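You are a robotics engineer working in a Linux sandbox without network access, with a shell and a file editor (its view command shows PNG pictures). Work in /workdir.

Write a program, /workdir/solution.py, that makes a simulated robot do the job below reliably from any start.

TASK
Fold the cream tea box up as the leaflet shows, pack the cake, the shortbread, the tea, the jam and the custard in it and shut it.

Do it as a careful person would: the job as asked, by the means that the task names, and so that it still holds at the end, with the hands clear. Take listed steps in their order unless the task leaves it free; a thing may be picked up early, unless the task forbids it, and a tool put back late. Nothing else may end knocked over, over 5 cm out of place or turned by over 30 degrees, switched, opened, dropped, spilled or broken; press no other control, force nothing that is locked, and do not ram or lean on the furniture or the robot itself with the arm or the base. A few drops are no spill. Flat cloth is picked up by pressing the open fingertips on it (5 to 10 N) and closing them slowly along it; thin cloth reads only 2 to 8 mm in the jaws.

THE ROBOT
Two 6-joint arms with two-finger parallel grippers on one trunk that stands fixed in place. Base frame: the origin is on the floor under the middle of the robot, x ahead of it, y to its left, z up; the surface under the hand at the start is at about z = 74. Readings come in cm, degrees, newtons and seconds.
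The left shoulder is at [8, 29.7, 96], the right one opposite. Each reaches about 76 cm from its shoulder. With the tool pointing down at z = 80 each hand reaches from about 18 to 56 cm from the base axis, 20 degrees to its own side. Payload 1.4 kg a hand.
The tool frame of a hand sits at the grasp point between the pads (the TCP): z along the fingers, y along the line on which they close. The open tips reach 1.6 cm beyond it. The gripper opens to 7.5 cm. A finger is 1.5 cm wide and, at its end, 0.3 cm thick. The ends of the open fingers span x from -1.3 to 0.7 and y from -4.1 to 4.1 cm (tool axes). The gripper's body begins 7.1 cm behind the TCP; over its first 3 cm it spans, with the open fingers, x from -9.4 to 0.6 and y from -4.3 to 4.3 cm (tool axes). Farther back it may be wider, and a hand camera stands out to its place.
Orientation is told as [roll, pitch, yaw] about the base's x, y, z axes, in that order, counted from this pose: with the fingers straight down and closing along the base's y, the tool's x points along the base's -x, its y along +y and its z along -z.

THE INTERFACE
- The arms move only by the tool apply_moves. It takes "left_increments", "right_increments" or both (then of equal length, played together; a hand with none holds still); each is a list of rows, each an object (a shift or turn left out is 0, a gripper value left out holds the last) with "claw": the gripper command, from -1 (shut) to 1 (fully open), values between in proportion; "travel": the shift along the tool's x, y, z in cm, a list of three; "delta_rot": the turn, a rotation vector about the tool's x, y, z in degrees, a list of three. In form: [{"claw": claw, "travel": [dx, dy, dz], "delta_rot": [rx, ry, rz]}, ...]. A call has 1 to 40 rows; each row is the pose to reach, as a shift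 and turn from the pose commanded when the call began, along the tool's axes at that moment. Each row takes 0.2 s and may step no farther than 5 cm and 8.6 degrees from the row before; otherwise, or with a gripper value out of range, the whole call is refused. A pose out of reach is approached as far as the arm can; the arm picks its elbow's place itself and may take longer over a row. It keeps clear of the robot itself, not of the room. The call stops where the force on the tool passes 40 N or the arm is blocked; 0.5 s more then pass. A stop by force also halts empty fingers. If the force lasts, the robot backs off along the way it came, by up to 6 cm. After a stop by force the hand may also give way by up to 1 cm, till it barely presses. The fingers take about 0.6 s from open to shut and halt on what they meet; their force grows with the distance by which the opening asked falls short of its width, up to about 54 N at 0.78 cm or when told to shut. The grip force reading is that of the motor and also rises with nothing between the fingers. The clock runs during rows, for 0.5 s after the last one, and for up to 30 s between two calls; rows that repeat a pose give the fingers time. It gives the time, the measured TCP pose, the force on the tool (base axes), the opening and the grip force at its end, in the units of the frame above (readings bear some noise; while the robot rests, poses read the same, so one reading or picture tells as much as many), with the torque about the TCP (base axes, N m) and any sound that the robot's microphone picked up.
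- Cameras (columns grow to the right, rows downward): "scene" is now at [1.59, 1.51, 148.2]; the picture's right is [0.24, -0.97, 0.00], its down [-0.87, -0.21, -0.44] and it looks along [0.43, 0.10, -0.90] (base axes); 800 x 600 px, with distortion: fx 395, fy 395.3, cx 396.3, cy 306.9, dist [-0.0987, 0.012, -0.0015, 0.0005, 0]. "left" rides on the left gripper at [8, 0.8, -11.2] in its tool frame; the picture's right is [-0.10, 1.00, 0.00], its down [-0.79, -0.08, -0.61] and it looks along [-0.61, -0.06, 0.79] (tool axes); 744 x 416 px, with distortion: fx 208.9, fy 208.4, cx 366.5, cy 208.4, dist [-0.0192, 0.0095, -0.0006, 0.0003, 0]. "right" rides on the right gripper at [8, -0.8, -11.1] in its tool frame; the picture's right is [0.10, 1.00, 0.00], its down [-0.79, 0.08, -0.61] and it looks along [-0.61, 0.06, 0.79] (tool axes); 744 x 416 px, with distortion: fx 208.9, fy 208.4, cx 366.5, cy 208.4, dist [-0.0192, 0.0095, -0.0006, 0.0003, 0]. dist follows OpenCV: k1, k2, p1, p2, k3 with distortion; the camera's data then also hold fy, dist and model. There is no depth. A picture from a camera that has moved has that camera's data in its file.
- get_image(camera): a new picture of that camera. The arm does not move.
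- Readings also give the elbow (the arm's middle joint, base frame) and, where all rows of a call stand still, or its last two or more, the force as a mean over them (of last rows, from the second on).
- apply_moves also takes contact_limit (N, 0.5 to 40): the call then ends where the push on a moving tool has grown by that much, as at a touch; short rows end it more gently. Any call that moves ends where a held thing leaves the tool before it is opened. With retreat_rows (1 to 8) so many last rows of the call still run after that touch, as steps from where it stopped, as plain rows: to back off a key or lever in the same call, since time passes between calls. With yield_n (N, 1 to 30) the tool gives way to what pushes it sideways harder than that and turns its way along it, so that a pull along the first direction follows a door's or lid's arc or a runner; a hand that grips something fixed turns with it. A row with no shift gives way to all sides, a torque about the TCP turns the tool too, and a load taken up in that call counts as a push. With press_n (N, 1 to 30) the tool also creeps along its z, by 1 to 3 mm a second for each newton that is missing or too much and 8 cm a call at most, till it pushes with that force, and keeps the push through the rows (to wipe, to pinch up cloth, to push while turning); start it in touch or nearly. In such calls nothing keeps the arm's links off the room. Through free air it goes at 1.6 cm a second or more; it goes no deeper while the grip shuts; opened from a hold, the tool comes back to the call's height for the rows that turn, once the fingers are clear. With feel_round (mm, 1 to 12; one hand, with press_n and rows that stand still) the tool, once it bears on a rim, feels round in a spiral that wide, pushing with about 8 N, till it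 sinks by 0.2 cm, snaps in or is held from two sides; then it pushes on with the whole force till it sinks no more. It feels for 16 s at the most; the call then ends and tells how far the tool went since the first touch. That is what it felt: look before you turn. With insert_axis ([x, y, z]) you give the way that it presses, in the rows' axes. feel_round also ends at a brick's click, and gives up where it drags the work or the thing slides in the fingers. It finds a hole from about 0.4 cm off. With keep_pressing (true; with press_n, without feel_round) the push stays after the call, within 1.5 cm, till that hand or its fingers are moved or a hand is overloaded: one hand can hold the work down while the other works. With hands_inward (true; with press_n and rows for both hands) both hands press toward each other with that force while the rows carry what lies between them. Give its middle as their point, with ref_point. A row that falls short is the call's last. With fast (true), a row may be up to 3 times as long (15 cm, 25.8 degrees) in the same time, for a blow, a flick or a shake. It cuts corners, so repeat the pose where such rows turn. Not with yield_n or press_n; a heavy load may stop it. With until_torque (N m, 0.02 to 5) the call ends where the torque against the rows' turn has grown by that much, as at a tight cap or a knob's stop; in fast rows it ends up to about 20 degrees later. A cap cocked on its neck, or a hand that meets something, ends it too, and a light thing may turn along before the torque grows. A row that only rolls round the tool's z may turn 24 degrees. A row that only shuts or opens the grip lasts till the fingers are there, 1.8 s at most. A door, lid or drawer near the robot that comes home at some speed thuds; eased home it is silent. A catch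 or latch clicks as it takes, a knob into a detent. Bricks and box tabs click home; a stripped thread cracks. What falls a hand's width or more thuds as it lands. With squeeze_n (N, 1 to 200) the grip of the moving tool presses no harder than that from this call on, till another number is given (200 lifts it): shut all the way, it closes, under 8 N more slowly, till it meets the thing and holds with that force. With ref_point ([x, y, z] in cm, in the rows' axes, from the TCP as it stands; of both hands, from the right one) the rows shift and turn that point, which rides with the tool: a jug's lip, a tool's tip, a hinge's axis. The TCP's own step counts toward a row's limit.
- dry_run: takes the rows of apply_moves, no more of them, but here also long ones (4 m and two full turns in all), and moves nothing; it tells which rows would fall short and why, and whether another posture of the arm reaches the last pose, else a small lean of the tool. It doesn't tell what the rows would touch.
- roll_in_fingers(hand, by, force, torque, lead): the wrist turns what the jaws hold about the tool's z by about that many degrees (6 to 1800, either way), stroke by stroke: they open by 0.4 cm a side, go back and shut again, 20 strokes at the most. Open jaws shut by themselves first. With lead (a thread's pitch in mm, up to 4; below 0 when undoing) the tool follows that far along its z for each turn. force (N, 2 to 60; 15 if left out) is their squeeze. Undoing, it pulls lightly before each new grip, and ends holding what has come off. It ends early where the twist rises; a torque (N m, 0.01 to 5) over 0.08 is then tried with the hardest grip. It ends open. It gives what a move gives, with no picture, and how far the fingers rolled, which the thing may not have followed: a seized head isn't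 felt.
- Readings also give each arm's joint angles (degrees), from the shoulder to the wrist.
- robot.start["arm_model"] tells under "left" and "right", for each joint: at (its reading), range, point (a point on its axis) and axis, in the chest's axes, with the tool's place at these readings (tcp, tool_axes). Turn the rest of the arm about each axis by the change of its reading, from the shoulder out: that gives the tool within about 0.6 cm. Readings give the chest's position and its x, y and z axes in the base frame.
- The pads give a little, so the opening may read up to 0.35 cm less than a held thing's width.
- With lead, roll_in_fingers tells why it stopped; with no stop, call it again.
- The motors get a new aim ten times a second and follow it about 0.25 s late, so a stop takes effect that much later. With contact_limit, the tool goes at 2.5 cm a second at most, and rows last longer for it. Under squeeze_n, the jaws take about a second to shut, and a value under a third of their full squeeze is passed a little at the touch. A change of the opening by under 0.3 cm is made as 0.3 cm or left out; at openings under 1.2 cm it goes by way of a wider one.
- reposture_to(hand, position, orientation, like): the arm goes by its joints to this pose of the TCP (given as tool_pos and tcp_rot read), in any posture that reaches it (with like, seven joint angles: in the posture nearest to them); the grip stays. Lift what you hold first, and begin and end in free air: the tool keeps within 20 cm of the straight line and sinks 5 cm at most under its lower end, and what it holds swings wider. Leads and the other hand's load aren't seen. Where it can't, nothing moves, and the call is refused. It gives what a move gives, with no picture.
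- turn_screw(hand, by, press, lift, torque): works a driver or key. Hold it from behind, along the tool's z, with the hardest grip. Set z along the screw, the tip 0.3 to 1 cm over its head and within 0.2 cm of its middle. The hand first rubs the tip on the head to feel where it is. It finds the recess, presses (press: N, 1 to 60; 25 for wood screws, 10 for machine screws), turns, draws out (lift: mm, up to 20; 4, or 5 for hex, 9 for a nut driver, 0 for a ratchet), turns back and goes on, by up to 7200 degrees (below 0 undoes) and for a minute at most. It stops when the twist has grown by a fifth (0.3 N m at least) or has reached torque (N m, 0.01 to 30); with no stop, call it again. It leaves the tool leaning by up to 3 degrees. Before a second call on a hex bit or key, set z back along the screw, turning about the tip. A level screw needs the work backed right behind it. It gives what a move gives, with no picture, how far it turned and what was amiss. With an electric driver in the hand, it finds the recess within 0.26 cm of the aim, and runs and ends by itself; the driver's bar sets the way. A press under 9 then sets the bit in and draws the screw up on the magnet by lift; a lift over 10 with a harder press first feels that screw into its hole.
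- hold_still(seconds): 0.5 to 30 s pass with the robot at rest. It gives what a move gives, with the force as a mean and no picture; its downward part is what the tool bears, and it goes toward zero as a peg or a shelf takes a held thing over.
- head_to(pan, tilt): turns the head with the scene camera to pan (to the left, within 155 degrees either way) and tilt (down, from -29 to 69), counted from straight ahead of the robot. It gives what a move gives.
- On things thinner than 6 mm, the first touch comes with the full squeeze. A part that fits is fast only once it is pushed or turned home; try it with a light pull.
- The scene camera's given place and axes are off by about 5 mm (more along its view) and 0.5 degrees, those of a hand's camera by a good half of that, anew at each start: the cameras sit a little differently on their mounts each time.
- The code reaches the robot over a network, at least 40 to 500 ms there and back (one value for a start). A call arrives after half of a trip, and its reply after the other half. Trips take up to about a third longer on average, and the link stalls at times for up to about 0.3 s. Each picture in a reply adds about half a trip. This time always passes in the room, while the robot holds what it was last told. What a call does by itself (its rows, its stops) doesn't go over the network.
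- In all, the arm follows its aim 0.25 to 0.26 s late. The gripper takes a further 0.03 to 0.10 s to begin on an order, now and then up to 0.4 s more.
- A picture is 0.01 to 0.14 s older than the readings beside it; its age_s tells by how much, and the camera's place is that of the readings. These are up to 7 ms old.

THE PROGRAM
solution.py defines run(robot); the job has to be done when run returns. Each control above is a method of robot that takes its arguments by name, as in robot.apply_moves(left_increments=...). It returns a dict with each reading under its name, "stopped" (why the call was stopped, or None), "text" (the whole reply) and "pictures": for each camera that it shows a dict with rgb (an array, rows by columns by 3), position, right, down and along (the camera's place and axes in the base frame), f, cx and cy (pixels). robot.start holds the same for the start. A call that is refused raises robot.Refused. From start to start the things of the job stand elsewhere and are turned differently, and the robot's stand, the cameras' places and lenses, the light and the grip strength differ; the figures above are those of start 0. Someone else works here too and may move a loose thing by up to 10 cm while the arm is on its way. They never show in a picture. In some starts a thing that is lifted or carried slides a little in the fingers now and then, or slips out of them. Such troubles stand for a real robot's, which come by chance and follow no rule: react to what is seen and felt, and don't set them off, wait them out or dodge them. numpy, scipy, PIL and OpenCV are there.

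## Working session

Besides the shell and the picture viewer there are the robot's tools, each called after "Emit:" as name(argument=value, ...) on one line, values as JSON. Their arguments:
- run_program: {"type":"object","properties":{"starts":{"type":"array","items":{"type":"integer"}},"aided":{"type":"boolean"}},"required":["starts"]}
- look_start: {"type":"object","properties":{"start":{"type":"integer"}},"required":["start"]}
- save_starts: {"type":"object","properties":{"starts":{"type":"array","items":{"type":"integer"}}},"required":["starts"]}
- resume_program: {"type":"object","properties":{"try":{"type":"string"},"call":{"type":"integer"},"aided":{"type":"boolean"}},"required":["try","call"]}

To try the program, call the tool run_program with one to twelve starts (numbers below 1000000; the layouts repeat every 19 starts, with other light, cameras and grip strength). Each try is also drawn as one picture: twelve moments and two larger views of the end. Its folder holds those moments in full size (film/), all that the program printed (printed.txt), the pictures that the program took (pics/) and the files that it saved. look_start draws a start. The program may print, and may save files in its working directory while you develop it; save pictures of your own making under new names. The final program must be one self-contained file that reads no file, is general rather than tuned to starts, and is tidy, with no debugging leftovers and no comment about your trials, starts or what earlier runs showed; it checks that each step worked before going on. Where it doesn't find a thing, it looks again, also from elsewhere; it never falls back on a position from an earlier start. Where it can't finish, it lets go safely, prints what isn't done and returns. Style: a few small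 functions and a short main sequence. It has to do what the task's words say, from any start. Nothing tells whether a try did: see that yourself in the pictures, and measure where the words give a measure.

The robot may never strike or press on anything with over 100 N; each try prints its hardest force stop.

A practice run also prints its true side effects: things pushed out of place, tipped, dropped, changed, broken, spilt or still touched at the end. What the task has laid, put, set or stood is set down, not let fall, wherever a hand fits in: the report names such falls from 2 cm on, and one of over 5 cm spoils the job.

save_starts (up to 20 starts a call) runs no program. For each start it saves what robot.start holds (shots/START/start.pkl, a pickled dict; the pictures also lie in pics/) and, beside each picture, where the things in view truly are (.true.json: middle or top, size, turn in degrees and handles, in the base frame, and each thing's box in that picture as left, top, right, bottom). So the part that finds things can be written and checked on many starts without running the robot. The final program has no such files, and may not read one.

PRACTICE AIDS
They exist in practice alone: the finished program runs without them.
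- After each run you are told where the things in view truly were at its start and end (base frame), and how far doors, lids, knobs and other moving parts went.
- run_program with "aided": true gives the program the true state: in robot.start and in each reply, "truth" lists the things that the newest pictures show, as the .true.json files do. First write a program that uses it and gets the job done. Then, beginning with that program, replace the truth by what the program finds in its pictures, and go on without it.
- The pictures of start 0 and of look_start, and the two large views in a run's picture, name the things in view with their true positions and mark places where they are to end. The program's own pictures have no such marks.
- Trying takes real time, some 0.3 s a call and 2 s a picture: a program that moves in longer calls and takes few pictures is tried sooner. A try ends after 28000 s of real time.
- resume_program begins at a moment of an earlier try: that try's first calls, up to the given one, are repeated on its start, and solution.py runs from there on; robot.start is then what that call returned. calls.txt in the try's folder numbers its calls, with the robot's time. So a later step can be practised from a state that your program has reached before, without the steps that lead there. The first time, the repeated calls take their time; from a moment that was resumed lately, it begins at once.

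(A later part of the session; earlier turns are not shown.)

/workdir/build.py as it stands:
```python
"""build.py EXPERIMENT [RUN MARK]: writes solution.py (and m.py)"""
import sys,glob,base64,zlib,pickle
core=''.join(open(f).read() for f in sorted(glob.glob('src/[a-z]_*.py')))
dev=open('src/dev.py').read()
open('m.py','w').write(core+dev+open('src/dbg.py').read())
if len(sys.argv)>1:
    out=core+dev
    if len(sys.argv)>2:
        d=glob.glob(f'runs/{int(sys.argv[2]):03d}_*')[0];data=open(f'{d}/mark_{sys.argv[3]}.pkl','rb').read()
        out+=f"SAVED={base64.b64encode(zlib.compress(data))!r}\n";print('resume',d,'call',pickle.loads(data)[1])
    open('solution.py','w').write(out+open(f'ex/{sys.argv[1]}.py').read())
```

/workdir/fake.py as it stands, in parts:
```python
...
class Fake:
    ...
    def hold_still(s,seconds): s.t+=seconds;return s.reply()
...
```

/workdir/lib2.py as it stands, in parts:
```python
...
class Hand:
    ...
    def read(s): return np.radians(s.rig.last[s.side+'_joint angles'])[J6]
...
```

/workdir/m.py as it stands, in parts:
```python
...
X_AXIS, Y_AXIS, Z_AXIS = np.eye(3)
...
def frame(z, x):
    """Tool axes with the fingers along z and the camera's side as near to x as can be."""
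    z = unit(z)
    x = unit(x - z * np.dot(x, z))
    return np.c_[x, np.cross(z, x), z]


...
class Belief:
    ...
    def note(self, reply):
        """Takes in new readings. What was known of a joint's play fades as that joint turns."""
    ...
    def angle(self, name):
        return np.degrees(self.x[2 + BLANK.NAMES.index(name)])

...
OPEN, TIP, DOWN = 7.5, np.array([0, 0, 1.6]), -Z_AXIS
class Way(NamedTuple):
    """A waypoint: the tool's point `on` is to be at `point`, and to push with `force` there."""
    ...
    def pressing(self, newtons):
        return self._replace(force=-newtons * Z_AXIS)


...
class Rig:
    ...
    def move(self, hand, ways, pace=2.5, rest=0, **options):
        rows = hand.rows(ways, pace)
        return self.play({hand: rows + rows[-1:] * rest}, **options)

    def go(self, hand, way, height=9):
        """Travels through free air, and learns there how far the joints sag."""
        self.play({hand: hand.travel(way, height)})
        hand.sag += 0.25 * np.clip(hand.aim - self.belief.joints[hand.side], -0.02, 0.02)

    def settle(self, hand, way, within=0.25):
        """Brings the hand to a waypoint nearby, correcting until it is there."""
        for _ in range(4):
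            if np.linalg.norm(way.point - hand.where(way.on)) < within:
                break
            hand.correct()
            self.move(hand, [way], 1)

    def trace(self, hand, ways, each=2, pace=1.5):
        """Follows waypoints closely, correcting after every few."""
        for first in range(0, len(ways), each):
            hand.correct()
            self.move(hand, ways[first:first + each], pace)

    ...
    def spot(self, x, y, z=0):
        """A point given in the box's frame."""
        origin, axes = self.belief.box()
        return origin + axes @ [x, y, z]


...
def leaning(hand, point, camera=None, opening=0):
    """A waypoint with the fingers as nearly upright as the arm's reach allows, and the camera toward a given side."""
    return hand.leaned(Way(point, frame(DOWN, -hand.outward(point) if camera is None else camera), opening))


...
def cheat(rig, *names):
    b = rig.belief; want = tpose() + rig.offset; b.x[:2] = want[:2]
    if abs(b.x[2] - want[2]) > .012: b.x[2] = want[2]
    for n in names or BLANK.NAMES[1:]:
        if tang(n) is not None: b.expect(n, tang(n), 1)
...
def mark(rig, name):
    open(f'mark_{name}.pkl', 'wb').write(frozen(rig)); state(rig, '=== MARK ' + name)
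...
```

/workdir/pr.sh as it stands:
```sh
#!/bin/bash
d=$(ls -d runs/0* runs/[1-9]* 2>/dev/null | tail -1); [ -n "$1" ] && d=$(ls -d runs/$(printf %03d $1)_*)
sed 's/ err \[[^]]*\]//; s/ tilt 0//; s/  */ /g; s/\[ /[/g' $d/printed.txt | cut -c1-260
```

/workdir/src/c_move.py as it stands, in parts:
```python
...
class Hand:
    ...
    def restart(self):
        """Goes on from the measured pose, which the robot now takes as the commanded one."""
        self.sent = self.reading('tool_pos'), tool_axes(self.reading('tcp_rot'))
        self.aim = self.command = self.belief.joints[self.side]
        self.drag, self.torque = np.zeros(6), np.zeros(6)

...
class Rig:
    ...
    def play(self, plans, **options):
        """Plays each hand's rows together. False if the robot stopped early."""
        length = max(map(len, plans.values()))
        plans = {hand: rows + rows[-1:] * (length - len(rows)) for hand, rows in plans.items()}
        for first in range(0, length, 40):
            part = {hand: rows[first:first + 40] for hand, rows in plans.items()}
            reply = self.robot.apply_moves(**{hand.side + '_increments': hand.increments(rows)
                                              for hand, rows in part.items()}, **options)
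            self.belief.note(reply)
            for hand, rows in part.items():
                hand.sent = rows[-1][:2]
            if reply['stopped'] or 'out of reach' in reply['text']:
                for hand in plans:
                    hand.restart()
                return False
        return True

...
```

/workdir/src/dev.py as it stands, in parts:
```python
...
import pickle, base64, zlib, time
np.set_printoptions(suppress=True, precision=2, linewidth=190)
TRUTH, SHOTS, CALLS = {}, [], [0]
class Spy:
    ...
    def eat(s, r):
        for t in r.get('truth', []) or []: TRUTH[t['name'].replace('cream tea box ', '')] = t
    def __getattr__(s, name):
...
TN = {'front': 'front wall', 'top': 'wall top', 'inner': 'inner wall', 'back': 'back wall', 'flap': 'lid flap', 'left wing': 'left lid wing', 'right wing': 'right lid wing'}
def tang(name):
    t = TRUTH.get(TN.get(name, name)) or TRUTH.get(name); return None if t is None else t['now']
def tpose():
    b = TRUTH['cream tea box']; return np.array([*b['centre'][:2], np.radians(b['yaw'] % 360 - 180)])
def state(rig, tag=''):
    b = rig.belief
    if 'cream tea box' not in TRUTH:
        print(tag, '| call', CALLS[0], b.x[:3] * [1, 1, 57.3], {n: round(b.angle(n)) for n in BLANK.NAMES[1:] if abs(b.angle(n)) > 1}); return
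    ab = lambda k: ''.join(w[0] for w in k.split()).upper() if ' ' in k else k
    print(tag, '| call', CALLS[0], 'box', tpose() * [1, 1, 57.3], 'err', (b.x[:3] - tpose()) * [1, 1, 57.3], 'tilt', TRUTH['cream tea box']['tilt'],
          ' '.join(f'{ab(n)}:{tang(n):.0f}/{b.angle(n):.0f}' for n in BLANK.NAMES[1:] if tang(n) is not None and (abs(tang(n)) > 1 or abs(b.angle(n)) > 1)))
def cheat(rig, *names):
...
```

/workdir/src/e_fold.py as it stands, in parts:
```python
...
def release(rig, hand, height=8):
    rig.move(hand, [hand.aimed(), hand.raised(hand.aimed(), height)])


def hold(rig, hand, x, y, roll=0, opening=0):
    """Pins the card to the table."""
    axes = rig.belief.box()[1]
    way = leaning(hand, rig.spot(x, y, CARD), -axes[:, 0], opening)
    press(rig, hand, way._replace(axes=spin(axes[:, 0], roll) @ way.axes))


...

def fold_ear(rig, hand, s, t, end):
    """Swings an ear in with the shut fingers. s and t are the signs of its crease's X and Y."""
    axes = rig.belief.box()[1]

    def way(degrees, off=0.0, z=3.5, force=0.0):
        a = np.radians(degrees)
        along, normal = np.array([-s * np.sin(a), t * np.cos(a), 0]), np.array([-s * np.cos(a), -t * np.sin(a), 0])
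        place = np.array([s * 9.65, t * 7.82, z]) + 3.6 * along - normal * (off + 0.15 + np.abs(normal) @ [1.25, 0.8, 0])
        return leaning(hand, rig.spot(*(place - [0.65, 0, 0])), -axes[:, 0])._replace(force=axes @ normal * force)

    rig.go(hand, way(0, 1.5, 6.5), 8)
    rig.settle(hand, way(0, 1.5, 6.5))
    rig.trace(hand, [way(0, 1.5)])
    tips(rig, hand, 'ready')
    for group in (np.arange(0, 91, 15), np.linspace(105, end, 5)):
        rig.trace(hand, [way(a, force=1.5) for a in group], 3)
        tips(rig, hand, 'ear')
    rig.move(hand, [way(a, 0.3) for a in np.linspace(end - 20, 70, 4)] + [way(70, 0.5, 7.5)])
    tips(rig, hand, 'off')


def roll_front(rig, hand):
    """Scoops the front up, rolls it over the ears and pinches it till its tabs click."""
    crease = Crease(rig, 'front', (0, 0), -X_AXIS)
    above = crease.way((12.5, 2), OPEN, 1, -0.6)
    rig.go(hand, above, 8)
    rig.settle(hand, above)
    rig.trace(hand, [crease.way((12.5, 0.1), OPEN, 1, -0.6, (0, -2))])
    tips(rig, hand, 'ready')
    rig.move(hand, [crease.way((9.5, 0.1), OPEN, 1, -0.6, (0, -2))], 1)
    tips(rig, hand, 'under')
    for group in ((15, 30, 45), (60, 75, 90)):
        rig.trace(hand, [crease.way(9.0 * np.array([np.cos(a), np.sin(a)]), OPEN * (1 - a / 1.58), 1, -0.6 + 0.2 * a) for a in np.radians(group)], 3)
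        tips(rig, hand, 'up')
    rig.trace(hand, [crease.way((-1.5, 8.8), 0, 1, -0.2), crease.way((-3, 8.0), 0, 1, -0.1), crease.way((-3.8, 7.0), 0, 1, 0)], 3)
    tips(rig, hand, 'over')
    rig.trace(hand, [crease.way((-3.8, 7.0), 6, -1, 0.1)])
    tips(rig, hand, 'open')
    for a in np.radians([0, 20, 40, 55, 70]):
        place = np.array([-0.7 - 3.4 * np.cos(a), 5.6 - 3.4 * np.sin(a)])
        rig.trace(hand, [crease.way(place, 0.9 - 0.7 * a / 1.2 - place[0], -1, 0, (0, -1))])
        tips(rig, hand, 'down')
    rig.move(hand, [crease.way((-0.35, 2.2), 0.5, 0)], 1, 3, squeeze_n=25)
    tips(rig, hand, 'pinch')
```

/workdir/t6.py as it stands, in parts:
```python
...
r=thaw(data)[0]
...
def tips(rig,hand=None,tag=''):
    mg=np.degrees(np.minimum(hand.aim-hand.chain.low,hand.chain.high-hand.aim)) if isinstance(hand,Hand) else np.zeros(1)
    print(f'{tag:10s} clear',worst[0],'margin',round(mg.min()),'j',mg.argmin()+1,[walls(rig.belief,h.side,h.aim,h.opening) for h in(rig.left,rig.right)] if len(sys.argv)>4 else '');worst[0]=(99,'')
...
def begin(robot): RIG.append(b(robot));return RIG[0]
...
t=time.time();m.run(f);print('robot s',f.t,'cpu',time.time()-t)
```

View /workdir/runs/026_start9/film.png

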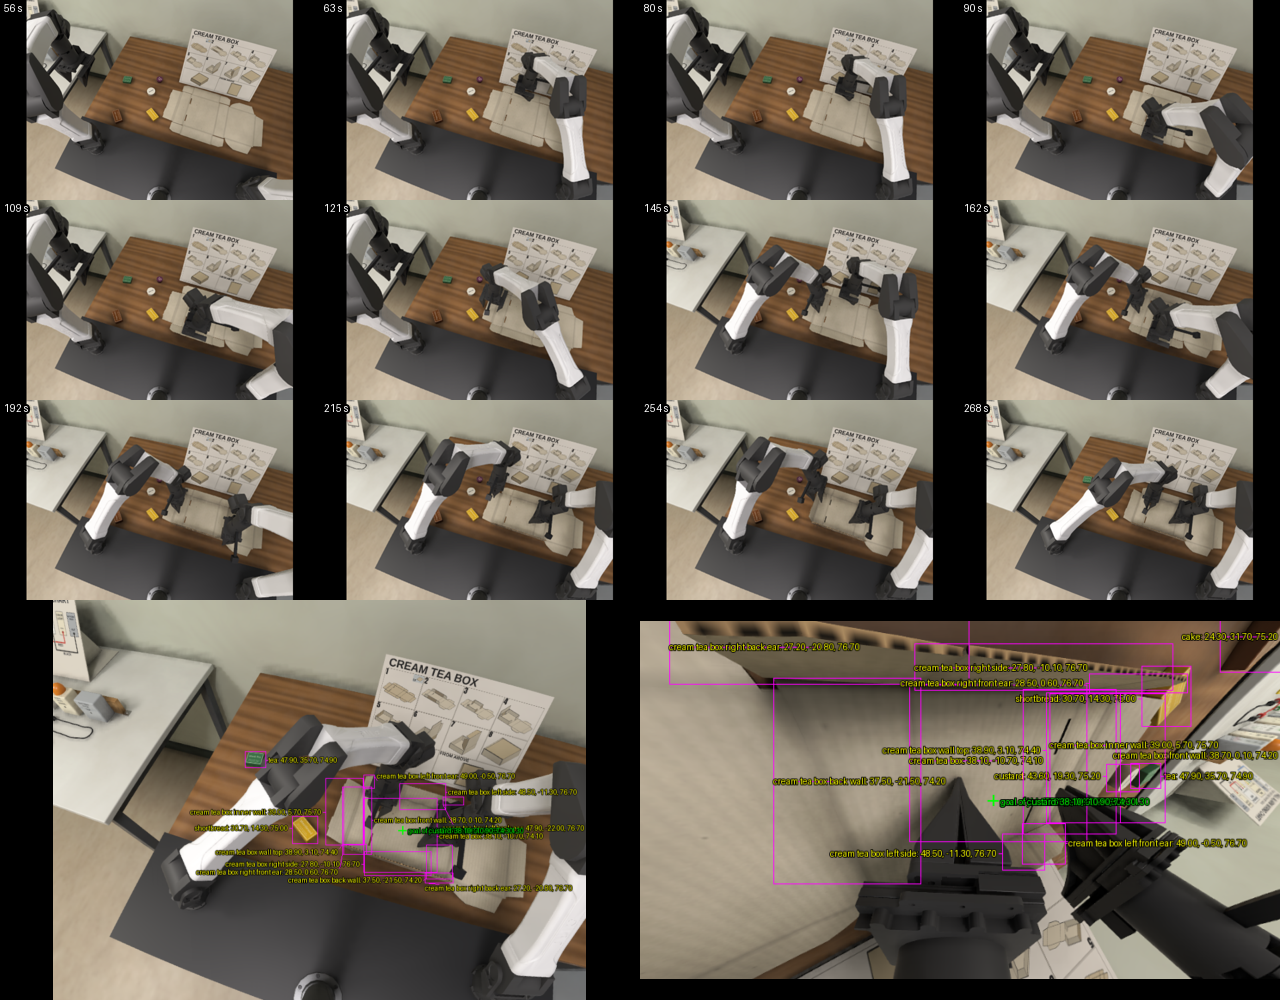

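```bash
cd /workdir && python3 - <<'EOF'
s=open('src/e_fold.py').read()
a=s.index("def fold_ear");b=s.index("def roll_front")
s=s[:a]+'''def fold_ear(rig, hand, s, t, seconds=0):
    """Swings an ear in with the outer finger, then pinches it against its side. s and t are the signs of its X and Y."""
    box = rig.belief.box()[1]
    axes = frame(DOWN * np.cos(0.58) - t * box[:, 1] * np.sin(0.58), t * box[:, 1])
    outer = np.sign(axes[:, 1] @ box[:, 0]) * s

    def way(inward, ahead, gap, finger, z=1.6, force=(0, 0)):
        """Puts a finger's leading edge so far inward of the ear's crease, and ahead of it along the unfolded ear."""
        return Way(rig.spot(s * (9.65 - inward), t * (7.82 + ahead), z), axes, gap,
                   np.array([-0.6, outer * finger * gap / 2, 1.6]), box @ [-s * force[0], t * force[1], 0])

    def arc(degrees, radius, gap, finger):
        a = np.radians(degrees)
        inward, ahead = radius * np.sin(a) - 0.15 * np.cos(a), radius * np.cos(a) + 0.5 * np.sin(a)
        return way(inward, ahead, gap or inward + 0.3 + 1.5 * np.sin(a) ** 2, finger, force=(np.cos(a), -np.sin(a)))

    above = way(-2.6, 4.7, 5, 1, 6.5)
    rig.go(hand, above, 8)
    rig.settle(hand, above)
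    rig.trace(hand, [way(-2.6, 4.7, 5, 1)])
    tips(rig, hand, 'ready')
    for group in ((0, 15, 30), (45, 60, 75), (90, 100)):
        rig.trace(hand, [arc(a, 4.7, 4, 1) for a in group], 3)
        tips(rig, hand, 'ear')
    rig.move(hand, [arc(75, 4.7, 4, 1), arc(50, 4.9, 4, 1), way(3, 7, 4, 1), way(3.3, 7, 6, -1)])
    tips(rig, hand, 'swap')
    for group in ((55, 75, 90), (105, 120, 135), (150, 165)):
        rig.trace(hand, [arc(a, 4.3, None, -1) for a in group], 3)
        tips(rig, hand, 'pinch')
    if seconds:
        rig.belief.note(rig.robot.hold_still(seconds=seconds))
    rig.move(hand, [arc(a, 4.5, None, -1).pressing(0) for a in (150, 130, 110, 90, 65)] + [way(4, 3.5, 6, -1, 7.5)])
    tips(rig, hand, 'off')


'''+s[b:]
open('src/e_fold.py','w').write(s)
EOF
cat > ex/e8.py <<'EOF'
def run(robot):
    rig = begin(robot); L, R = rig.left, rig.right
    fold_ear(rig, R, 1, -1); cheat(rig)
    fold_ear(rig, R, -1, -1, 15); cheat(rig)
    release(rig, L, 9)
    rig.go(L, leaning(L, rig.spot(0, 16, 9), -X_AXIS), 9)
    hold(rig, R, -2.5, -4.5, 27)
    for s in (1, -1):
        fold_ear(rig, L, s, 1); cheat(rig)
    mark(rig, 'ears')
    roll_front(rig, L)
    mark(rig, 'pinch')
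EOF
python3 build.py e8 26 sides && python3 t6.py e8 26 sides | sed 's/np.float64//' | awk '{printf "%s | ", $0; if (NR%2==0) print ""}'
```

```text
resume runs/026_start9 call 95
ready      clear ((-0.8), 'L.r2-R.r2') margin 31 j 6  | ear        clear ((12.0), 'L.r2-R.r1') margin 33 j 6  | 
ear        clear ((9.6), 'L.f2-R.r1') margin 38 j 6  | ear        clear ((7.5), 'L.f2-R.r1') margin 42 j 6  | 
swap       clear ((9.6), 'L.f2-R.r1') margin 28 j 6  | pinch      clear ((8.5), 'L.f2-R.r1') margin 39 j 6  | 
pinch      clear ((5.4), 'L.f2-R.r1') margin 44 j 6  | pinch      clear ((4.5), 'L.f2-R.r1') margin 45 j 6  | 
off        clear ((5.0), 'L.f2-R.r1') margin 34 j 6  | ready      clear ((4.2), 'right.r1-beam') margin 28 j 3  | 
ear        clear ((12.0), 'L.f2-R.r2') margin 35 j 6  | ear        clear ((9.4), 'L.f2-R.r2') margin 40 j 6  | 
ear        clear ((7.5), 'L.f2-R.r2') margin 44 j 3  | swap       clear ((9.7), 'L.f2-R.r2') margin 28 j 6  | 
pinch      clear ((8.2), 'L.f2-R.r2') margin 31 j 3  | pinch      clear ((5.2), 'L.f2-R.r2') margin 32 j 3  | 
pinch      clear ((5.0), 'L.f2-R.r2') margin 31 j 3  | off        clear ((4.7), 'L.f2-R.r2') margin 35 j 3  | 
ready      clear ((12.0), 'L.r2-R.body') margin 52 j 4  | ear        clear ((12.1), 'L.r2-R.body') margin 59 j 5  | 
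ear        clear ((9.6), 'L.r2-R.body') margin 60 j 5  | ear        clear ((7.3), 'L.r2-R.body') margin 61 j 5  | 
swap       clear ((9.9), 'L.r2-R.body') margin 53 j 4  | pinch      clear ((8.0), 'L.r2-R.body') margin 55 j 4  | 
pinch      clear ((5.5), 'L.r2-R.body') margin 53 j 4  | pinch      clear ((4.4), 'L.r2-R.body') margin 50 j 4  | 
off        clear ((5.4), 'L.r2-R.body') margin 45 j 4  | ready      clear ((11.8), 'L.r2-R.j4') margin 44 j 3  | 
ear        clear ((12.2), 'L.r1-R.body') margin 54 j 3  | ear        clear ((9.5), 'L.r2-R.body') margin 61 j 5  | 
ear        clear ((7.8), 'L.r2-R.body') margin 62 j 5  | swap       clear ((10.3), 'L.r2-R.body') margin 42 j 3  | 
pinch      clear ((8.6), 'L.r1-R.body') margin 53 j 3  | pinch      clear ((5.8), 'L.r1-R.body') margin 58 j 3  | 
pinch      clear ((4.8), 'L.r1-R.body') margin 59 j 3  | off        clear ((5.2), 'L.r1-R.body') margin 51 j 3  | 
ears       clear (99, '') margin 0 j 1  | ready      clear ((13.1), 'L.r1-R.j4') margin 55 j 5  | 
under      clear ((14.3), 'L.f2-R.r1') margin 56 j 5  | up         clear ((13.7), 'L.f2-R.body') margin 50 j 4  | 
up         clear ((10.8), 'L.f2-R.body') margin 36 j 4  | over       clear ((3.9), 'L.j5-R.j4') margin 17 j 4  | 
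open       clear ((4.7), 'L.j5-R.j4') margin 14 j 4  | down       clear ((4.1), 'L.r2-R.body') margin 20 j 4  | 
down       clear ((4.4), 'L.r2-R.body') margin 22 j 4  | down       clear ((4.1), 'L.r2-R.body') margin 24 j 4  | 
down       clear ((5.1), 'L.r2-R.body') margin 25 j 4  | down       clear ((5.5), 'L.r2-R.body') margin 27 j 4  | 
pinch      clear ((6.1), 'L.r2-R.body') margin 28 j 4  | pinch      clear (99, '') margin 0 j 1  | 
robot s 134.70000000000053 cpu 2.4258804321289062 | 
```

```bash
cd /workdir && sed -i 's/^    fold_ear(rig, R, 1, -1); cheat(rig)/    rig.move(R, [R.aimed().shifted(-8 * Y_AXIS + Z_AXIS)])\n&/' ex/e8.py && python3 build.py e8 26 sides && python3 t6.py e8 26 sides | head -1
```

```text
resume runs/026_start9 call 95
ready      clear (np.float64(2.2), 'L.r2-R.r2') margin 31 j 6 
```

Emit:
resume_program(try="runs/026_start9", call=95, aided=true)

```text
start 9: the program ran to its end; ended at 318 s after 78 calls; force stops 0; side effects: teabox is still touched; picture: runs/027_start9/film.png
truly, at the start (base frame, cm): cream tea box middle [39.3, -10.7, 74.1], turned 177.0 degrees; cake middle [24.3, 31.7, 75.2], turned 40.0 degrees; cream tea box inside top [39.3, -10.8, 74.3], turned 177.0 degrees; shortbread middle [30.7, 14.3, 75.0], turned -126.0 degrees; tea middle [47.9, 35.7, 74.9], turned -82.0 degrees; jam middle [53.3, 17.2, 75.0], turned -121.0 degrees; custard middle [43.6, 19.3, 75.2], turned 138.0 degrees; cream tea box right front ear middle [27.6, 0.7, 74.1], turned to -0.0 degrees (shut 90.0, open 0.0); cream tea box right side middle [27.0, -10.0, 74.1], turned to 0.0 degrees (shut 90.0, open 0.0); cream tea box front wall middle [39.9, 0.1, 74.1], turned to -0.0 degrees (shut 90.0, open 0.0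); cream tea box wall top middle [40.1, 3.1, 74.1], turned to -0.0 degrees (shut 90.0, open 0.0); cream tea box right back ear middle [26.4, -20.7, 74.1], turned to 0.0 degrees (shut 90.0, open 0.0); cream tea box inner wall middle [40.2, 6.1, 74.1], turned to -0.0 degrees (shut 90.0, open 0.0); cream tea box back wall middle [38.7, -21.5, 74.1], turned to -0.0 degrees (shut 90.0, open 0.0); cream tea box left front ear middle [52.2, -0.6, 74.1], turned to -0.0 degrees (shut 90.0, open 0.0); cream tea box left side middle [51.6, -11.4, 74.1], turned to 0.0 degrees (shut 90.0, open 0.0)
truly, at the end (base frame, cm): cream tea box middle [39.3, -8.9, 74.1], turned -177.0 degrees; cake middle [24.3, 31.7, 75.2], turned 40.0 degrees; cream tea box inside top [39.3, -9.0, 74.3], turned -177.0 degrees; shortbread middle [30.7, 14.3, 75.0], turned -126.0 degrees; tea middle [47.9, 35.7, 74.9], turned -82.0 degrees; custard middle [43.6, 19.3, 75.2], turned 138.0 degrees; cream tea box back wall middle [39.8, -19.7, 74.1], turned to 0.0 degrees (shut 90.0, open 0.0); cream tea box front wall middle [38.8, 2.0, 74.1], turned to -0.0 degrees (shut 90.0, open 0.0); cream tea box left front ear middle [47.8, 0.8, 77.8], turned to 59.7 degrees (shut 90.0, open 0.0); cream tea box wall top middle [38.7, 4.9, 74.2], turned to 13.9 degrees (shut 90.0, open 0.0); cream tea box right back ear middle [29.7, -19.8, 77.0], turned to 22.7 degrees (shut 90.0, open 0.0); cream tea box right front ear middle [30.4, -1.1, 77.9], turned to 83.8 degrees (shut 90.0, open 0.0); cream tea box right side middle [28.3, -9.4, 76.4], turned to 58.8 degrees (shut 90.0, open 0.0); cream tea box inner wall middle [38.5, 7.8, 74.9], turned to 0.1 degrees (shut 90.0, open 0.0); cream tea box left side middle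 [50.4, -8.4, 76.4], turned to 57.1 degrees (shut 90.0, open 0.0); cream tea box left back ear middle [49.2, -18.4, 77.4], turned to 41.5 degrees (shut 90.0, open 0.0)
truly, parts that move: cream tea box right front ear turns from 90 (shut) to 0 (open) degrees: -0 at the start, -7.4 to 152.1 on the way, 83.8 at the end; cream tea box right side turns from 90 (shut) to 0 (open) degrees: 0 at the start, 0 to 141.2 on the way, 58.8 at the end; cream tea box front wall turns from 90 (shut) to 0 (open) degrees: -0 at the start, -0.1 to 2.2 on the way, -0 at the end; cream tea box wall top turns from 90 (shut) to 0 (open) degrees: -0 at the start, -0 to 38.8 on the way, 13.9 at the end; cream tea box right back ear turns from 90 (shut) to 0 (open) degrees: 0 at the start, -7.2 to 101.3 on the way, 22.7 at the end; cream tea box inner wall turns from 90 (shut) to 0 (open) degrees: -0 at the start, -1.5 to 14.5 on the way, 0.1 at the end; cream tea box back wall turns from 90 (shut) to 0 (open) degrees: -0 at the start, -2.1 to -0 on the way, 0 at the end; cream tea box left front ear turns from 90 (shut) to 0 (open) degrees: -0 at the start, -3.2 to 153.2 on the way, 59.7 at the end
9.76 10.49] F [ 0.9   0.05 -2.2 ] w 3.73 0.1  | call 164 box [39.3 -8.9  3. ] err [0.58 0.77 0.  ] tilt 0 top:14/14 inner:0/-1 LS:57/57 LFE:60/60 LBE:42/42 RS:59/59 RFE:84/84 RBE:23/23
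up l aim [-0.    8.13  9.16] tips [ 0.61  7.24 11.57] F [-5.06  4.67 -0.6 ] w 0.0 35.4  | call 165 box [39.3 -8.9  3. ] err [0.58 0.77 0.  ] tilt 0 top:14/14 inner:0/-1 LS:57/57 LFE:60/60 LBE:42/42 RS:59/59 RFE:84/84 RBE:23/23
over l aim [-0.    4.35  7.15] tips [0.78 3.02 9.86] F [-6.45  8.85 -2.2 ] w 0.0 35.3  | call 166 box [39.3 -8.9  3. ] err [0.58 0.77 0.  ] tilt 0 top:14/14 inner:0/-1 LS:57/57 LFE:60/60 LBE:42/42 RS:59/59 RFE:84/84 RBE:23/23
open l aim [-0.    7.34  7.45] tips [-0.34 10.15  8.1 ] [-0.37  4.2   7.49] F [ 1.79 -2.2  -0.6 ] w 5.98 0.0  | call 167 box [39.3 -8.9  3. ] err [0.58 0.77 0.  ] tilt 0 top:14/14 inner:0/-1 LS:57/57 LFE:60/60 LBE:42/42 RS:59/59 RFE:84/84 RBE:23/23
down l aim [-0.    6.55  5.75] tips [0.51 8.61 7.16] [0.54 3.6  7.25] F [ 4.97 -6.47  0.  ] w 5.01 0.0  | call 168 box [39.3 -8.9  3. ] err [0.58 0.77 0.  ] tilt 0 top:14/14 inner:0/-1 LS:57/57 LFE:60/60 LBE:42/42 RS:59/59 RFE:84/84 RBE:23/23
down l aim [-0.    6.55  4.59] tips [0.49 8.27 5.78] [0.49 3.56 5.94] F [ 1.86 -2.7   2.1 ] w 4.71 0.1  | call 169 box [39.3 -8.9  3. ] err [0.58 0.77 0.  ] tilt 0 top:14/14 inner:0/-1 LS:57/57 LFE:60/60 LBE:42/42 RS:59/59 RFE:84/84 RBE:23/23
down l aim [-0.    6.74  3.56] tips [0.6  7.92 5.04] [0.58 4.11 5.16] F [-1.45  1.08  0.8 ] w 3.82 0.0  | call 170 box [39.3 -8.9  3. ] err [0.58 0.77 0.  ] tilt 0 top:14/14 inner:0/-1 LS:57/57 LFE:60/60 LBE:42/42 RS:59/59 RFE:84/84 RBE:23/23
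down l aim [-0.    6.99  2.96] tips [0.51 7.83 4.3 ] [0.49 4.82 4.39] F [-0.37  0.52  1.2 ] w 3.01 0.0  | call 171 box [39.3 -8.9  3. ] err [0.58 0.77 0.  ] tilt 0 top:14/14 inner:0/-1 LS:57/57 LFE:60/60 LBE:42/42 RS:59/59 RFE:84/84 RBE:23/23
down l aim [-0.    7.31  2.56] tips [0.37 7.82 3.62] [0.36 5.75 3.67] F [ 1.75 -3.    1.5 ] w 2.07 0.1  | call 172 box [39.3 -8.9  3. ] err [0.58 0.77 0.  ] tilt 0 top:14/14 inner:0/-1 LS:57/57 LFE:60/60 LBE:42/42 RS:59/59 RFE:84/84 RBE:23/23
pinch l aim [-0.    7.8   2.35] tips [0.73 7.39 3.75] [0.73 6.88 3.76] F [ 6.07 -6.53 -1.8 ] w 0.51 0.0  | call 173 box [39.3 -8.9  3. ] err [0.58 0.77 0.  ] tilt 0 top:14/14 inner:0/-1 LS:57/57 LFE:60/60 LBE:42/42 RS:59/59 RFE:84/84 RBE:23/23
=== MARK pinch | call 173 box [39.3 -8.9  3. ] err [0.58 0.77 0.  ] tilt 0 top:14/14 inner:0/-1 LS:57/57 LFE:60/60 LBE:42/42 RS:59/59 RFE:84/84 RBE:23/23
```

```bash
cd /workdir && ./pr.sh | sed -n '1,43p' | sed 's/top:14\/14//; s/inner:-1\/-1//; s/\/-\?[0-9]*//g; s/| call//' | cut -c1-210
```

```text
ready r aim [9.75 -13.02 1.27] tips [6.95 -13.07 1.26] [11.96 -13.09 1.2 ] F [-0.4 0.08 1.5 ] w 5.01 0.3  101 box [38.2 -10.6 -3. ]   LS:73 RS:75
ear r aim [5.43 -12.64 1.27] tips [3.35 -12.62 1.01] [7.38 -12.59 1.02] F [5.18 -1.33 -2.8 ] w 4.03 0.1  102 box [38.2 -10.6 -3. ]   LS:73 LBE:33 RS:75
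ear r aim [3.15 -10.02 1.27] tips [1.28 -9.95 1.38] [5.31 -9.92 1.41] F [4.6 -1.86 -1.8 ] w 4.03 0.5  103 box [38.2 -10.6 -3. ] tilt 1   LS:86 LBE:75 RS:75
ear r aim [3. -8. 1.27] tips [1.36 -7.88 1.43] [5.39 -7.9 1.48] F [-0.03 -1.3 -0.5 ] w 4.03 0.1  104 box [38.2 -10.6 -3. ]   LS:82 LBE:100 RS:75
swap r aim [9.35 -15.32 1.27] tips [6.96 -15.48 1.46] [12.95 -15.53 1.58] F [-4.65 0.76 1.1 ] w 6.0 0.0  105 box [38.2 -10.6 -3. ]   LS:82 LBE:49 RS:75
pinch r aim [8.4 -8.82 1.27] tips [4.74 -8.76 0.96] [10.88 -8.74 0.8 ] F [3.75 -0.9 -1.3 ] w 6.14 0.0  106 box [38.2 -10.6 -3. ]   LS:73 LBE:50 RS:75
pinch r aim [8.6 -5.63 1.27] tips [7.27 -7.67 1.18] [11.49 -7.87 1.25] F [-3.27 -6.48 1.2 ] w 4.23 0.5  107 box [38.4 -10.4 -2. ] tilt 1   back:-1 LS:74 LBE:46 RS:75
pinch r aim [9.22 -4.3 1.27] tips [10.31 -5.8 1.76] [11.97 -5.85 1.86] F [-3.44 -8.89 2.7 ] w 1.66 1.5  108 box [39.2 -9.6 3. ] tilt 2 front:2   back:-2 LS:85 LBE:32 RS:75
off r aim [8.65 -11.82 7.17] tips [6.02 -10.49 7.23] [12.04 -10.33 7.39] F [-1.52 0.42 -2.5 ] w 6.03 0.1  109 box [39.3 -9.5 3. ]   LS:85 LBE:42 RS:75
ready r aim [-9.75 -13.02 1.27] tips [-12.49 -13.17 1.3 ] [-7.57 -13.16 1.25] F [0.65 0.87 2.1 ] w 4.92 0.0  112 box [39.3 -9.5 3. ]   LS:85 LBE:42 RS:75
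ear r aim [-5.43 -12.64 1.27] tips [-7.34 -12.75 1.42] [-3.29 -12.78 1.43] F [-4.78 -1.35 1.1 ] w 4.05 0.6  113 box [39.3 -9.5 3. ]   LS:85 LBE:42 RS:75 RBE:28
ear r aim [-3.15 -10.02 1.27] tips [-5.14 -10.11 1.43] [-1.09 -10.1 1.45] F [-5.08 -1.34 2.4 ] w 4.05 0.3  114 box [39.3 -9.5 3. ]   LS:85 LBE:42 RS:90 RBE:73
ear r aim [-3. -8. 1.27] tips [-4.83 -8.03 1.34] [-0.78 -8.02 1.34] F [-2.44 -2.68 3.1 ] w 4.05 0.0  115 box [39.3 -9.5 3. ]   LS:85 LBE:42 RS:91 RBE:101
swap r aim [-9.35 -15.32 1.27] tips [-12.4 -15.38 1.14] [-6.45 -15.37 1.07] F [2. -0.1 -1.7] w 5.96 0.1  116 box [39.3 -9.5 3. ]   LS:85 LBE:42 RS:91 RBE:50
pinch r aim [-8.4 -8.82 1.27] tips [-10.91 -8.93 1.56] [-4.84 -8.91 1.69] F [1.92 -1.6 -0.3 ] w 6.07 0.1  117 box [39.3 -9.5 3. ]   LS:85 LBE:42 RS:74 RBE:50
pinch r aim [-8.6 -5.63 1.27] tips [-13.15 -9.05 0.56] [-8.89 -9.12 0.21] F [-1.12 -15.66 12.9 ] w 4.28 4.5  118 box [39.2 -9.5 3. ]   LS:85 LBE:42 RS:52 RBE:24
 !! 119 ['stopped in row 5 (right hand): the held thing left the tool; the commanded pose is now the measured one']
pinch r aim [-9.84 -3.28 1.82] tips [-10.68 -3.29 1.82] [-9. -3.28 1.82] F [-0.43 -0.48 -0.2 ] w 1.68 0.2  119 box [38.9 -8.9 1. ]   LS:85 LBE:42 RS:85 RBE:16
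off r aim [-8.65 -11.82 7.17] tips [-10.51 -10.61 7.52] [-4.49 -10.59 7.8 ] F [-0.42 1.52 -2.4 ] w 6.03 0.2  121 box [39.4 -9.1 3. ]   LS:85 LBE:42 RS:75 RBE:23
ready l aim [9.75 13.02 1.27] tips [12.65 11.29 3.81] [7.64 11.39 3.69] F [-0.35 1.02 2.2 ] w 5.01 0.1  134 box [39.3 -9. 3. ]   LS:73 LBE:42 RS:75 RBE:23
ear l aim [5.43 12.64 1.27] tips [8.29 11.33 3.49] [4.27 11.37 3.34] F [5.71 -1.8 -1.2 ] w 4.03 0.9  135 box [39.3 -9. 3. ]   LS:93 LFE:16 LBE:42 RS:75 RBE:23
ear l aim [3.15 10.02 1.27] tips [5.87 9.07 3.19] [1.84 9.09 3.08] F [3.02 0.34 -1.6 ] w 4.03 0.4  136 box [39.3 -9. 3. ]   LS:86 LFE:80 LBE:42 RS:75 RBE:23
ear l aim [3. 8. 1.27] tips [5.46 6.71 4.27] [1.47 6.78 4.14] F [-4.98 4.37 1.3 ] w 4.0 0.2  137 box [39.3 -9. 3. ]   LS:70 LFE:108 LBE:42 RS:75 RBE:23
swap l aim [9.35 15.32 1.27] tips [12.95 13.65 3.69] [6.93 13.75 3.53] F [-7.4 2.19 0.7 ] w 6.03 0.1  138 box [39.3 -9. 3. ]   LS:69 LFE:54 LBE:42 RS:75 RBE:23
pinch l aim [8.4 8.82 1.27] tips [11.97 7.65 4.39] [5.83 7.73 4.2 ] F [-6.21 5.63 1. ] w 6.14 0.1  139 box [39.3 -9. 2. ]   LS:69 LFE:98 LBE:42 RS:75 RBE:23
pinch l aim [8.6 5.63 1.27] tips [11.8 4.27 5.12] [7.57 4.33 4.92] F [-6.33 5.34 1.2 ] w 4.23 0.3  140 box [39.3 -9. 2. ]   LS:64 LFE:135 LBE:42 RS:75 RBE:23
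pinch l aim [9.22 4.3 1.27] tips [11.32 3. 5.05] [9.66 3. 4.97] F [-6.88 4.47 1.2 ] w 1.66 0.1  141 box [39.3 -9. 2. ]   LS:57 LFE:153 LBE:42 RS:75 RBE:23
off l aim [8.65 11.82 7.17] tips [12.43 10.65 9.62] [6.39 10.74 9.43] F [0.59 -0.13 -3. ] w 6.05 0.1  142 box [39.3 -9. 3. ]   LS:57 LFE:60 LBE:42 RS:75 RBE:23
ready l aim [-9.75 13.02 1.27] tips [-6.98 12.27 3.54] [-12.04 12.28 3.38] F [1.18 -0.46 2.8 ] w 5.06 0.0  148 box [39.3 -8.9 3. ]   LS:57 LFE:60 LBE:42 RS:75 RBE:23
ear l aim [-5.43 12.64 1.27] tips [-4.07 11.53 3.61] [-8.1 11.57 3.65] F [-5.19 4.08 2.5 ] w 4.03 1.8  149 box [39.3 -8.9 3. ]   LS:57 LFE:60 LBE:42 RS:95 RFE:23 RBE:23
ear l aim [-3.15 10.02 1.27] tips [-4.28 11.16 2.61] [-8.33 11.2 3.07] F [-8.94 10.98 6.2 ] w 4.07 3.5  150 box [39.3 -8.9 3. ]   LS:57 LFE:60 LBE:42 RS:95 RFE:23 RBE:23
ear l aim [-3. 8. 1.27] tips [1.21 5.68 5.63] [-2.77 5.74 5.29] F [-3.62 3.49 1.4 ] w 4.0 0.0  151 box [39.3 -8.9 3. ]   LS:57 LFE:60 LBE:42 RS:76 RFE:38 RBE:23
swap l aim [-9.35 15.32 1.27] tips [-4.42 13.62 4.35] [-10.41 13.71 3.92] F [3.12 -1.67 -1.8 ] w 6.0 0.0  152 box [39.3 -8.9 3. ]   LS:57 LFE:60 LBE:42 RS:75 RFE:38 RBE:23
pinch l aim [-8.4 8.82 1.27] tips [-2.6 5.96 6.37] [-8.67 5.97 5.63] F [-1.82 3.5 4.5 ] w 6.12 0.0  153 box [39.3 -8.9 3. ]   LS:57 LFE:60 LBE:42 RS:73 RFE:120 RBE:23
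pinch l aim [-8.6 5.63 1.27] tips [-6.49 5.16 4.17] [-10.7 5.17 4.08] F [-2.27 4.52 1.1 ] w 4.21 0.0  154 box [39.3 -8.9 3. ]   LS:57 LFE:60 LBE:42 RS:58 RFE:152 RBE:23
pinch l aim [-9.22 4.3 1.27] tips [-7.92 3.44 4.36] [-9.6 3.45 4.31] F [-1.74 5. 2.3 ] w 1.68 0.0  155 box [39.3 -8.9 3. ]   LS:57 LFE:60 LBE:42 RS:58 RFE:152 RBE:23
off l aim [-8.65 11.82 7.17] tips [-4.94 11.38 10.05] [-11.05 11.39 9.87] F [-0.66 -1.07 -1.9 ] w 6.12 0.1  156 box [39.3 -8.9 3. ]   LS:57 LFE:60 LBE:42 RS:59 RFE:84 RBE:23
=== MARK ears  156 box [39.3 -8.9 3. ]   LS:57 LFE:60 LBE:42 RS:59 RFE:84 RBE:23
ready l aim [-0. 17.55 2.37] tips [-0.64 19.93 0.88] [-0.56 13.95 5.32] F [0.52 0.27 1.8 ] w 7.45 0.0  162 box [39.3 -8.9 3. ]   LS:57 LFE:60 LBE:42 RS:59 RFE:84 RBE:23
under l aim [-0. 14.55 2.37] tips [-0.43 18.89 0.49] [-0.26 12.6 4.57] F [-4.63 7.25 3.9 ] w 7.5 2.3  163 box [39.3 -8.9 3. ] top:10 inner:-2 LS:57 LFE:60 LBE:42 RS:59 RFE:84 RBE:23
up l aim [-0. 12.81 7.32] tips [1.1 13. 8.64] [0.97 9.76 10.49] F [0.9 0.05 -2.2 ] w 3.73 0.1  164 box [39.3 -8.9 3. ]  inner:0 LS:57 LFE:60 LBE:42 RS:59 RFE:84 RBE:23
up l aim [-0. 8.13 9.16] tips [0.61 7.24 11.57] F [-5.06 4.67 -0.6 ] w 0.0 35.4  165 box [39.3 -8.9 3. ]  inner:0 LS:57 LFE:60 LBE:42 RS:59 RFE:84 RBE:23
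over l aim [-0. 4.35 7.15] tips [0.78 3.02 9.86] F [-6.45 8.85 -2.2 ] w 0.0 35.3  166 box [39.3 -8.9 3. ]  inner:0 LS:57 LFE:60 LBE:42 RS:59 RFE:84 RBE:23
```

View /workdir/runs/027_start9/film.png

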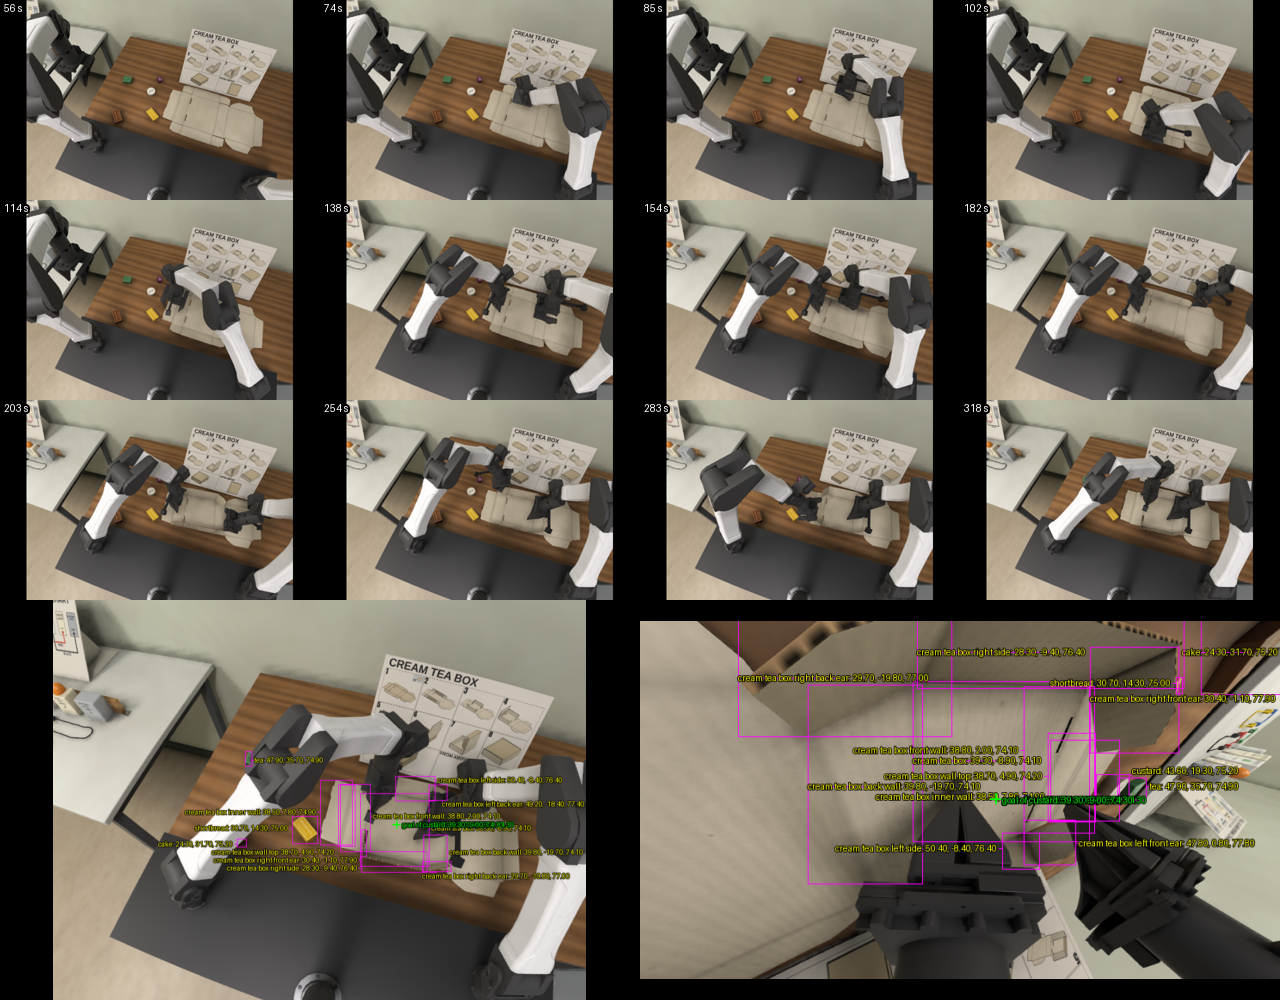

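```bash
cd /workdir && python3 - <<'EOF'
s=open('src/e_fold.py').read()
s=s.replace("return way(inward, ahead, gap or inward + 0.3 + 1.5 * np.sin(a) ** 2, finger,","return way(inward, ahead, gap or inward + np.interp(degrees, (100, 120), (2.6, 0.25)), finger,")
s=s.replace("((0, 15, 30), (45, 60, 75), (90, 100))","((0, 15, 30), (45, 60, 75), (90, 100, 110))")
s=s.replace("[arc(75, 4.7, 4, 1), arc(50, 4.9, 4, 1), way(3, 7, 4, 1), way(3.3, 7, 6, -1)]","[arc(75, 4.7, 4, 1), arc(50, 4.9, 4, 1), way(3, 6, 4, 1), way(1.8, 6, 4.4, -1)]")
s=s.replace("((55, 75, 90), (105, 120, 135), (150, 165)):\n        rig.trace(hand, [arc(a, 4.3, None, -1)","((40, 70, 90), (105, 120, 135), (150, 165)):\n        rig.trace(hand, [arc(a, np.interp(a, (70, 135), (2.8, 4.2)), None, -1)")
s=s.replace("[arc(a, 4.5, None, -1).pressing(0) for a in (150, 130, 110, 90, 65)] + [way(4, 3.5, 6, -1, 7.5)]","[arc(a, 4.2, None, -1).pressing(0) for a in (150, 130, 110, 90, 65)] + [way(3.8, 3.5, 6.4, -1, 7.5)]")
open('src/e_fold.py','w').write(s)
s=open('src/c_move.py').read()
s=s.replace("""                for hand in plans:
                    hand.restart()""","""                self.left.restart()
                self.right.restart()""")
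open('src/c_move.py','w').write(s)
s=open('src/dev.py').read()
s=s.replace("for t in r.get('truth', []) or []: TRUTH[t['name'].replace('cream tea box ', '')] = t","for t in r.get('truth', []) or []: TRUTH[t['name'].replace('cream tea box ', '')] = {**t, 'call': CALLS[0]}")
s=s.replace("""f'{ab(n)}:{tang(n):.0f}/{b.angle(n):.0f}'""","""f'{ab(n)}:{tang(n):.0f}' + ('' if (TRUTH.get(TN.get(n, n)) or TRUTH[n]).get('call') == CALLS[0] else '?') + (f'/{b.angle(n):.0f}' if SHOW_BELIEF else '')""")
s=s.replace("TRUTH, SHOTS, CALLS = {}, [], [0]","TRUTH, SHOTS, CALLS, SHOW_BELIEF = {}, [], [0], False")
s=s.replace("'| call', CALLS[0], 'box', tpose() * [1, 1, 57.3], 'err', (b.x[:3] - tpose()) * [1, 1, 57.3], 'tilt'","'|', CALLS[0], tpose() * [1, 1, 57.3], 'err', (b.x[:3] - tpose()) * [1, 1, 57.3], 'tilt'")
s=s.replace("precision=2, linewidth=190","precision=1, linewidth=190")
open('src/dev.py','w').write(s)
EOF
sed -i 's/fold_ear(rig, R, -1, -1, 15)/fold_ear(rig, R, -1, -1, 10)/' ex/e8.py; python3 build.py e8 26 sides && python3 t6.py e8 26 sides | tail -1
```

```text
resume runs/026_start9 call 95
robot s 133.8000000000006 cpu 2.4430973529815674
```

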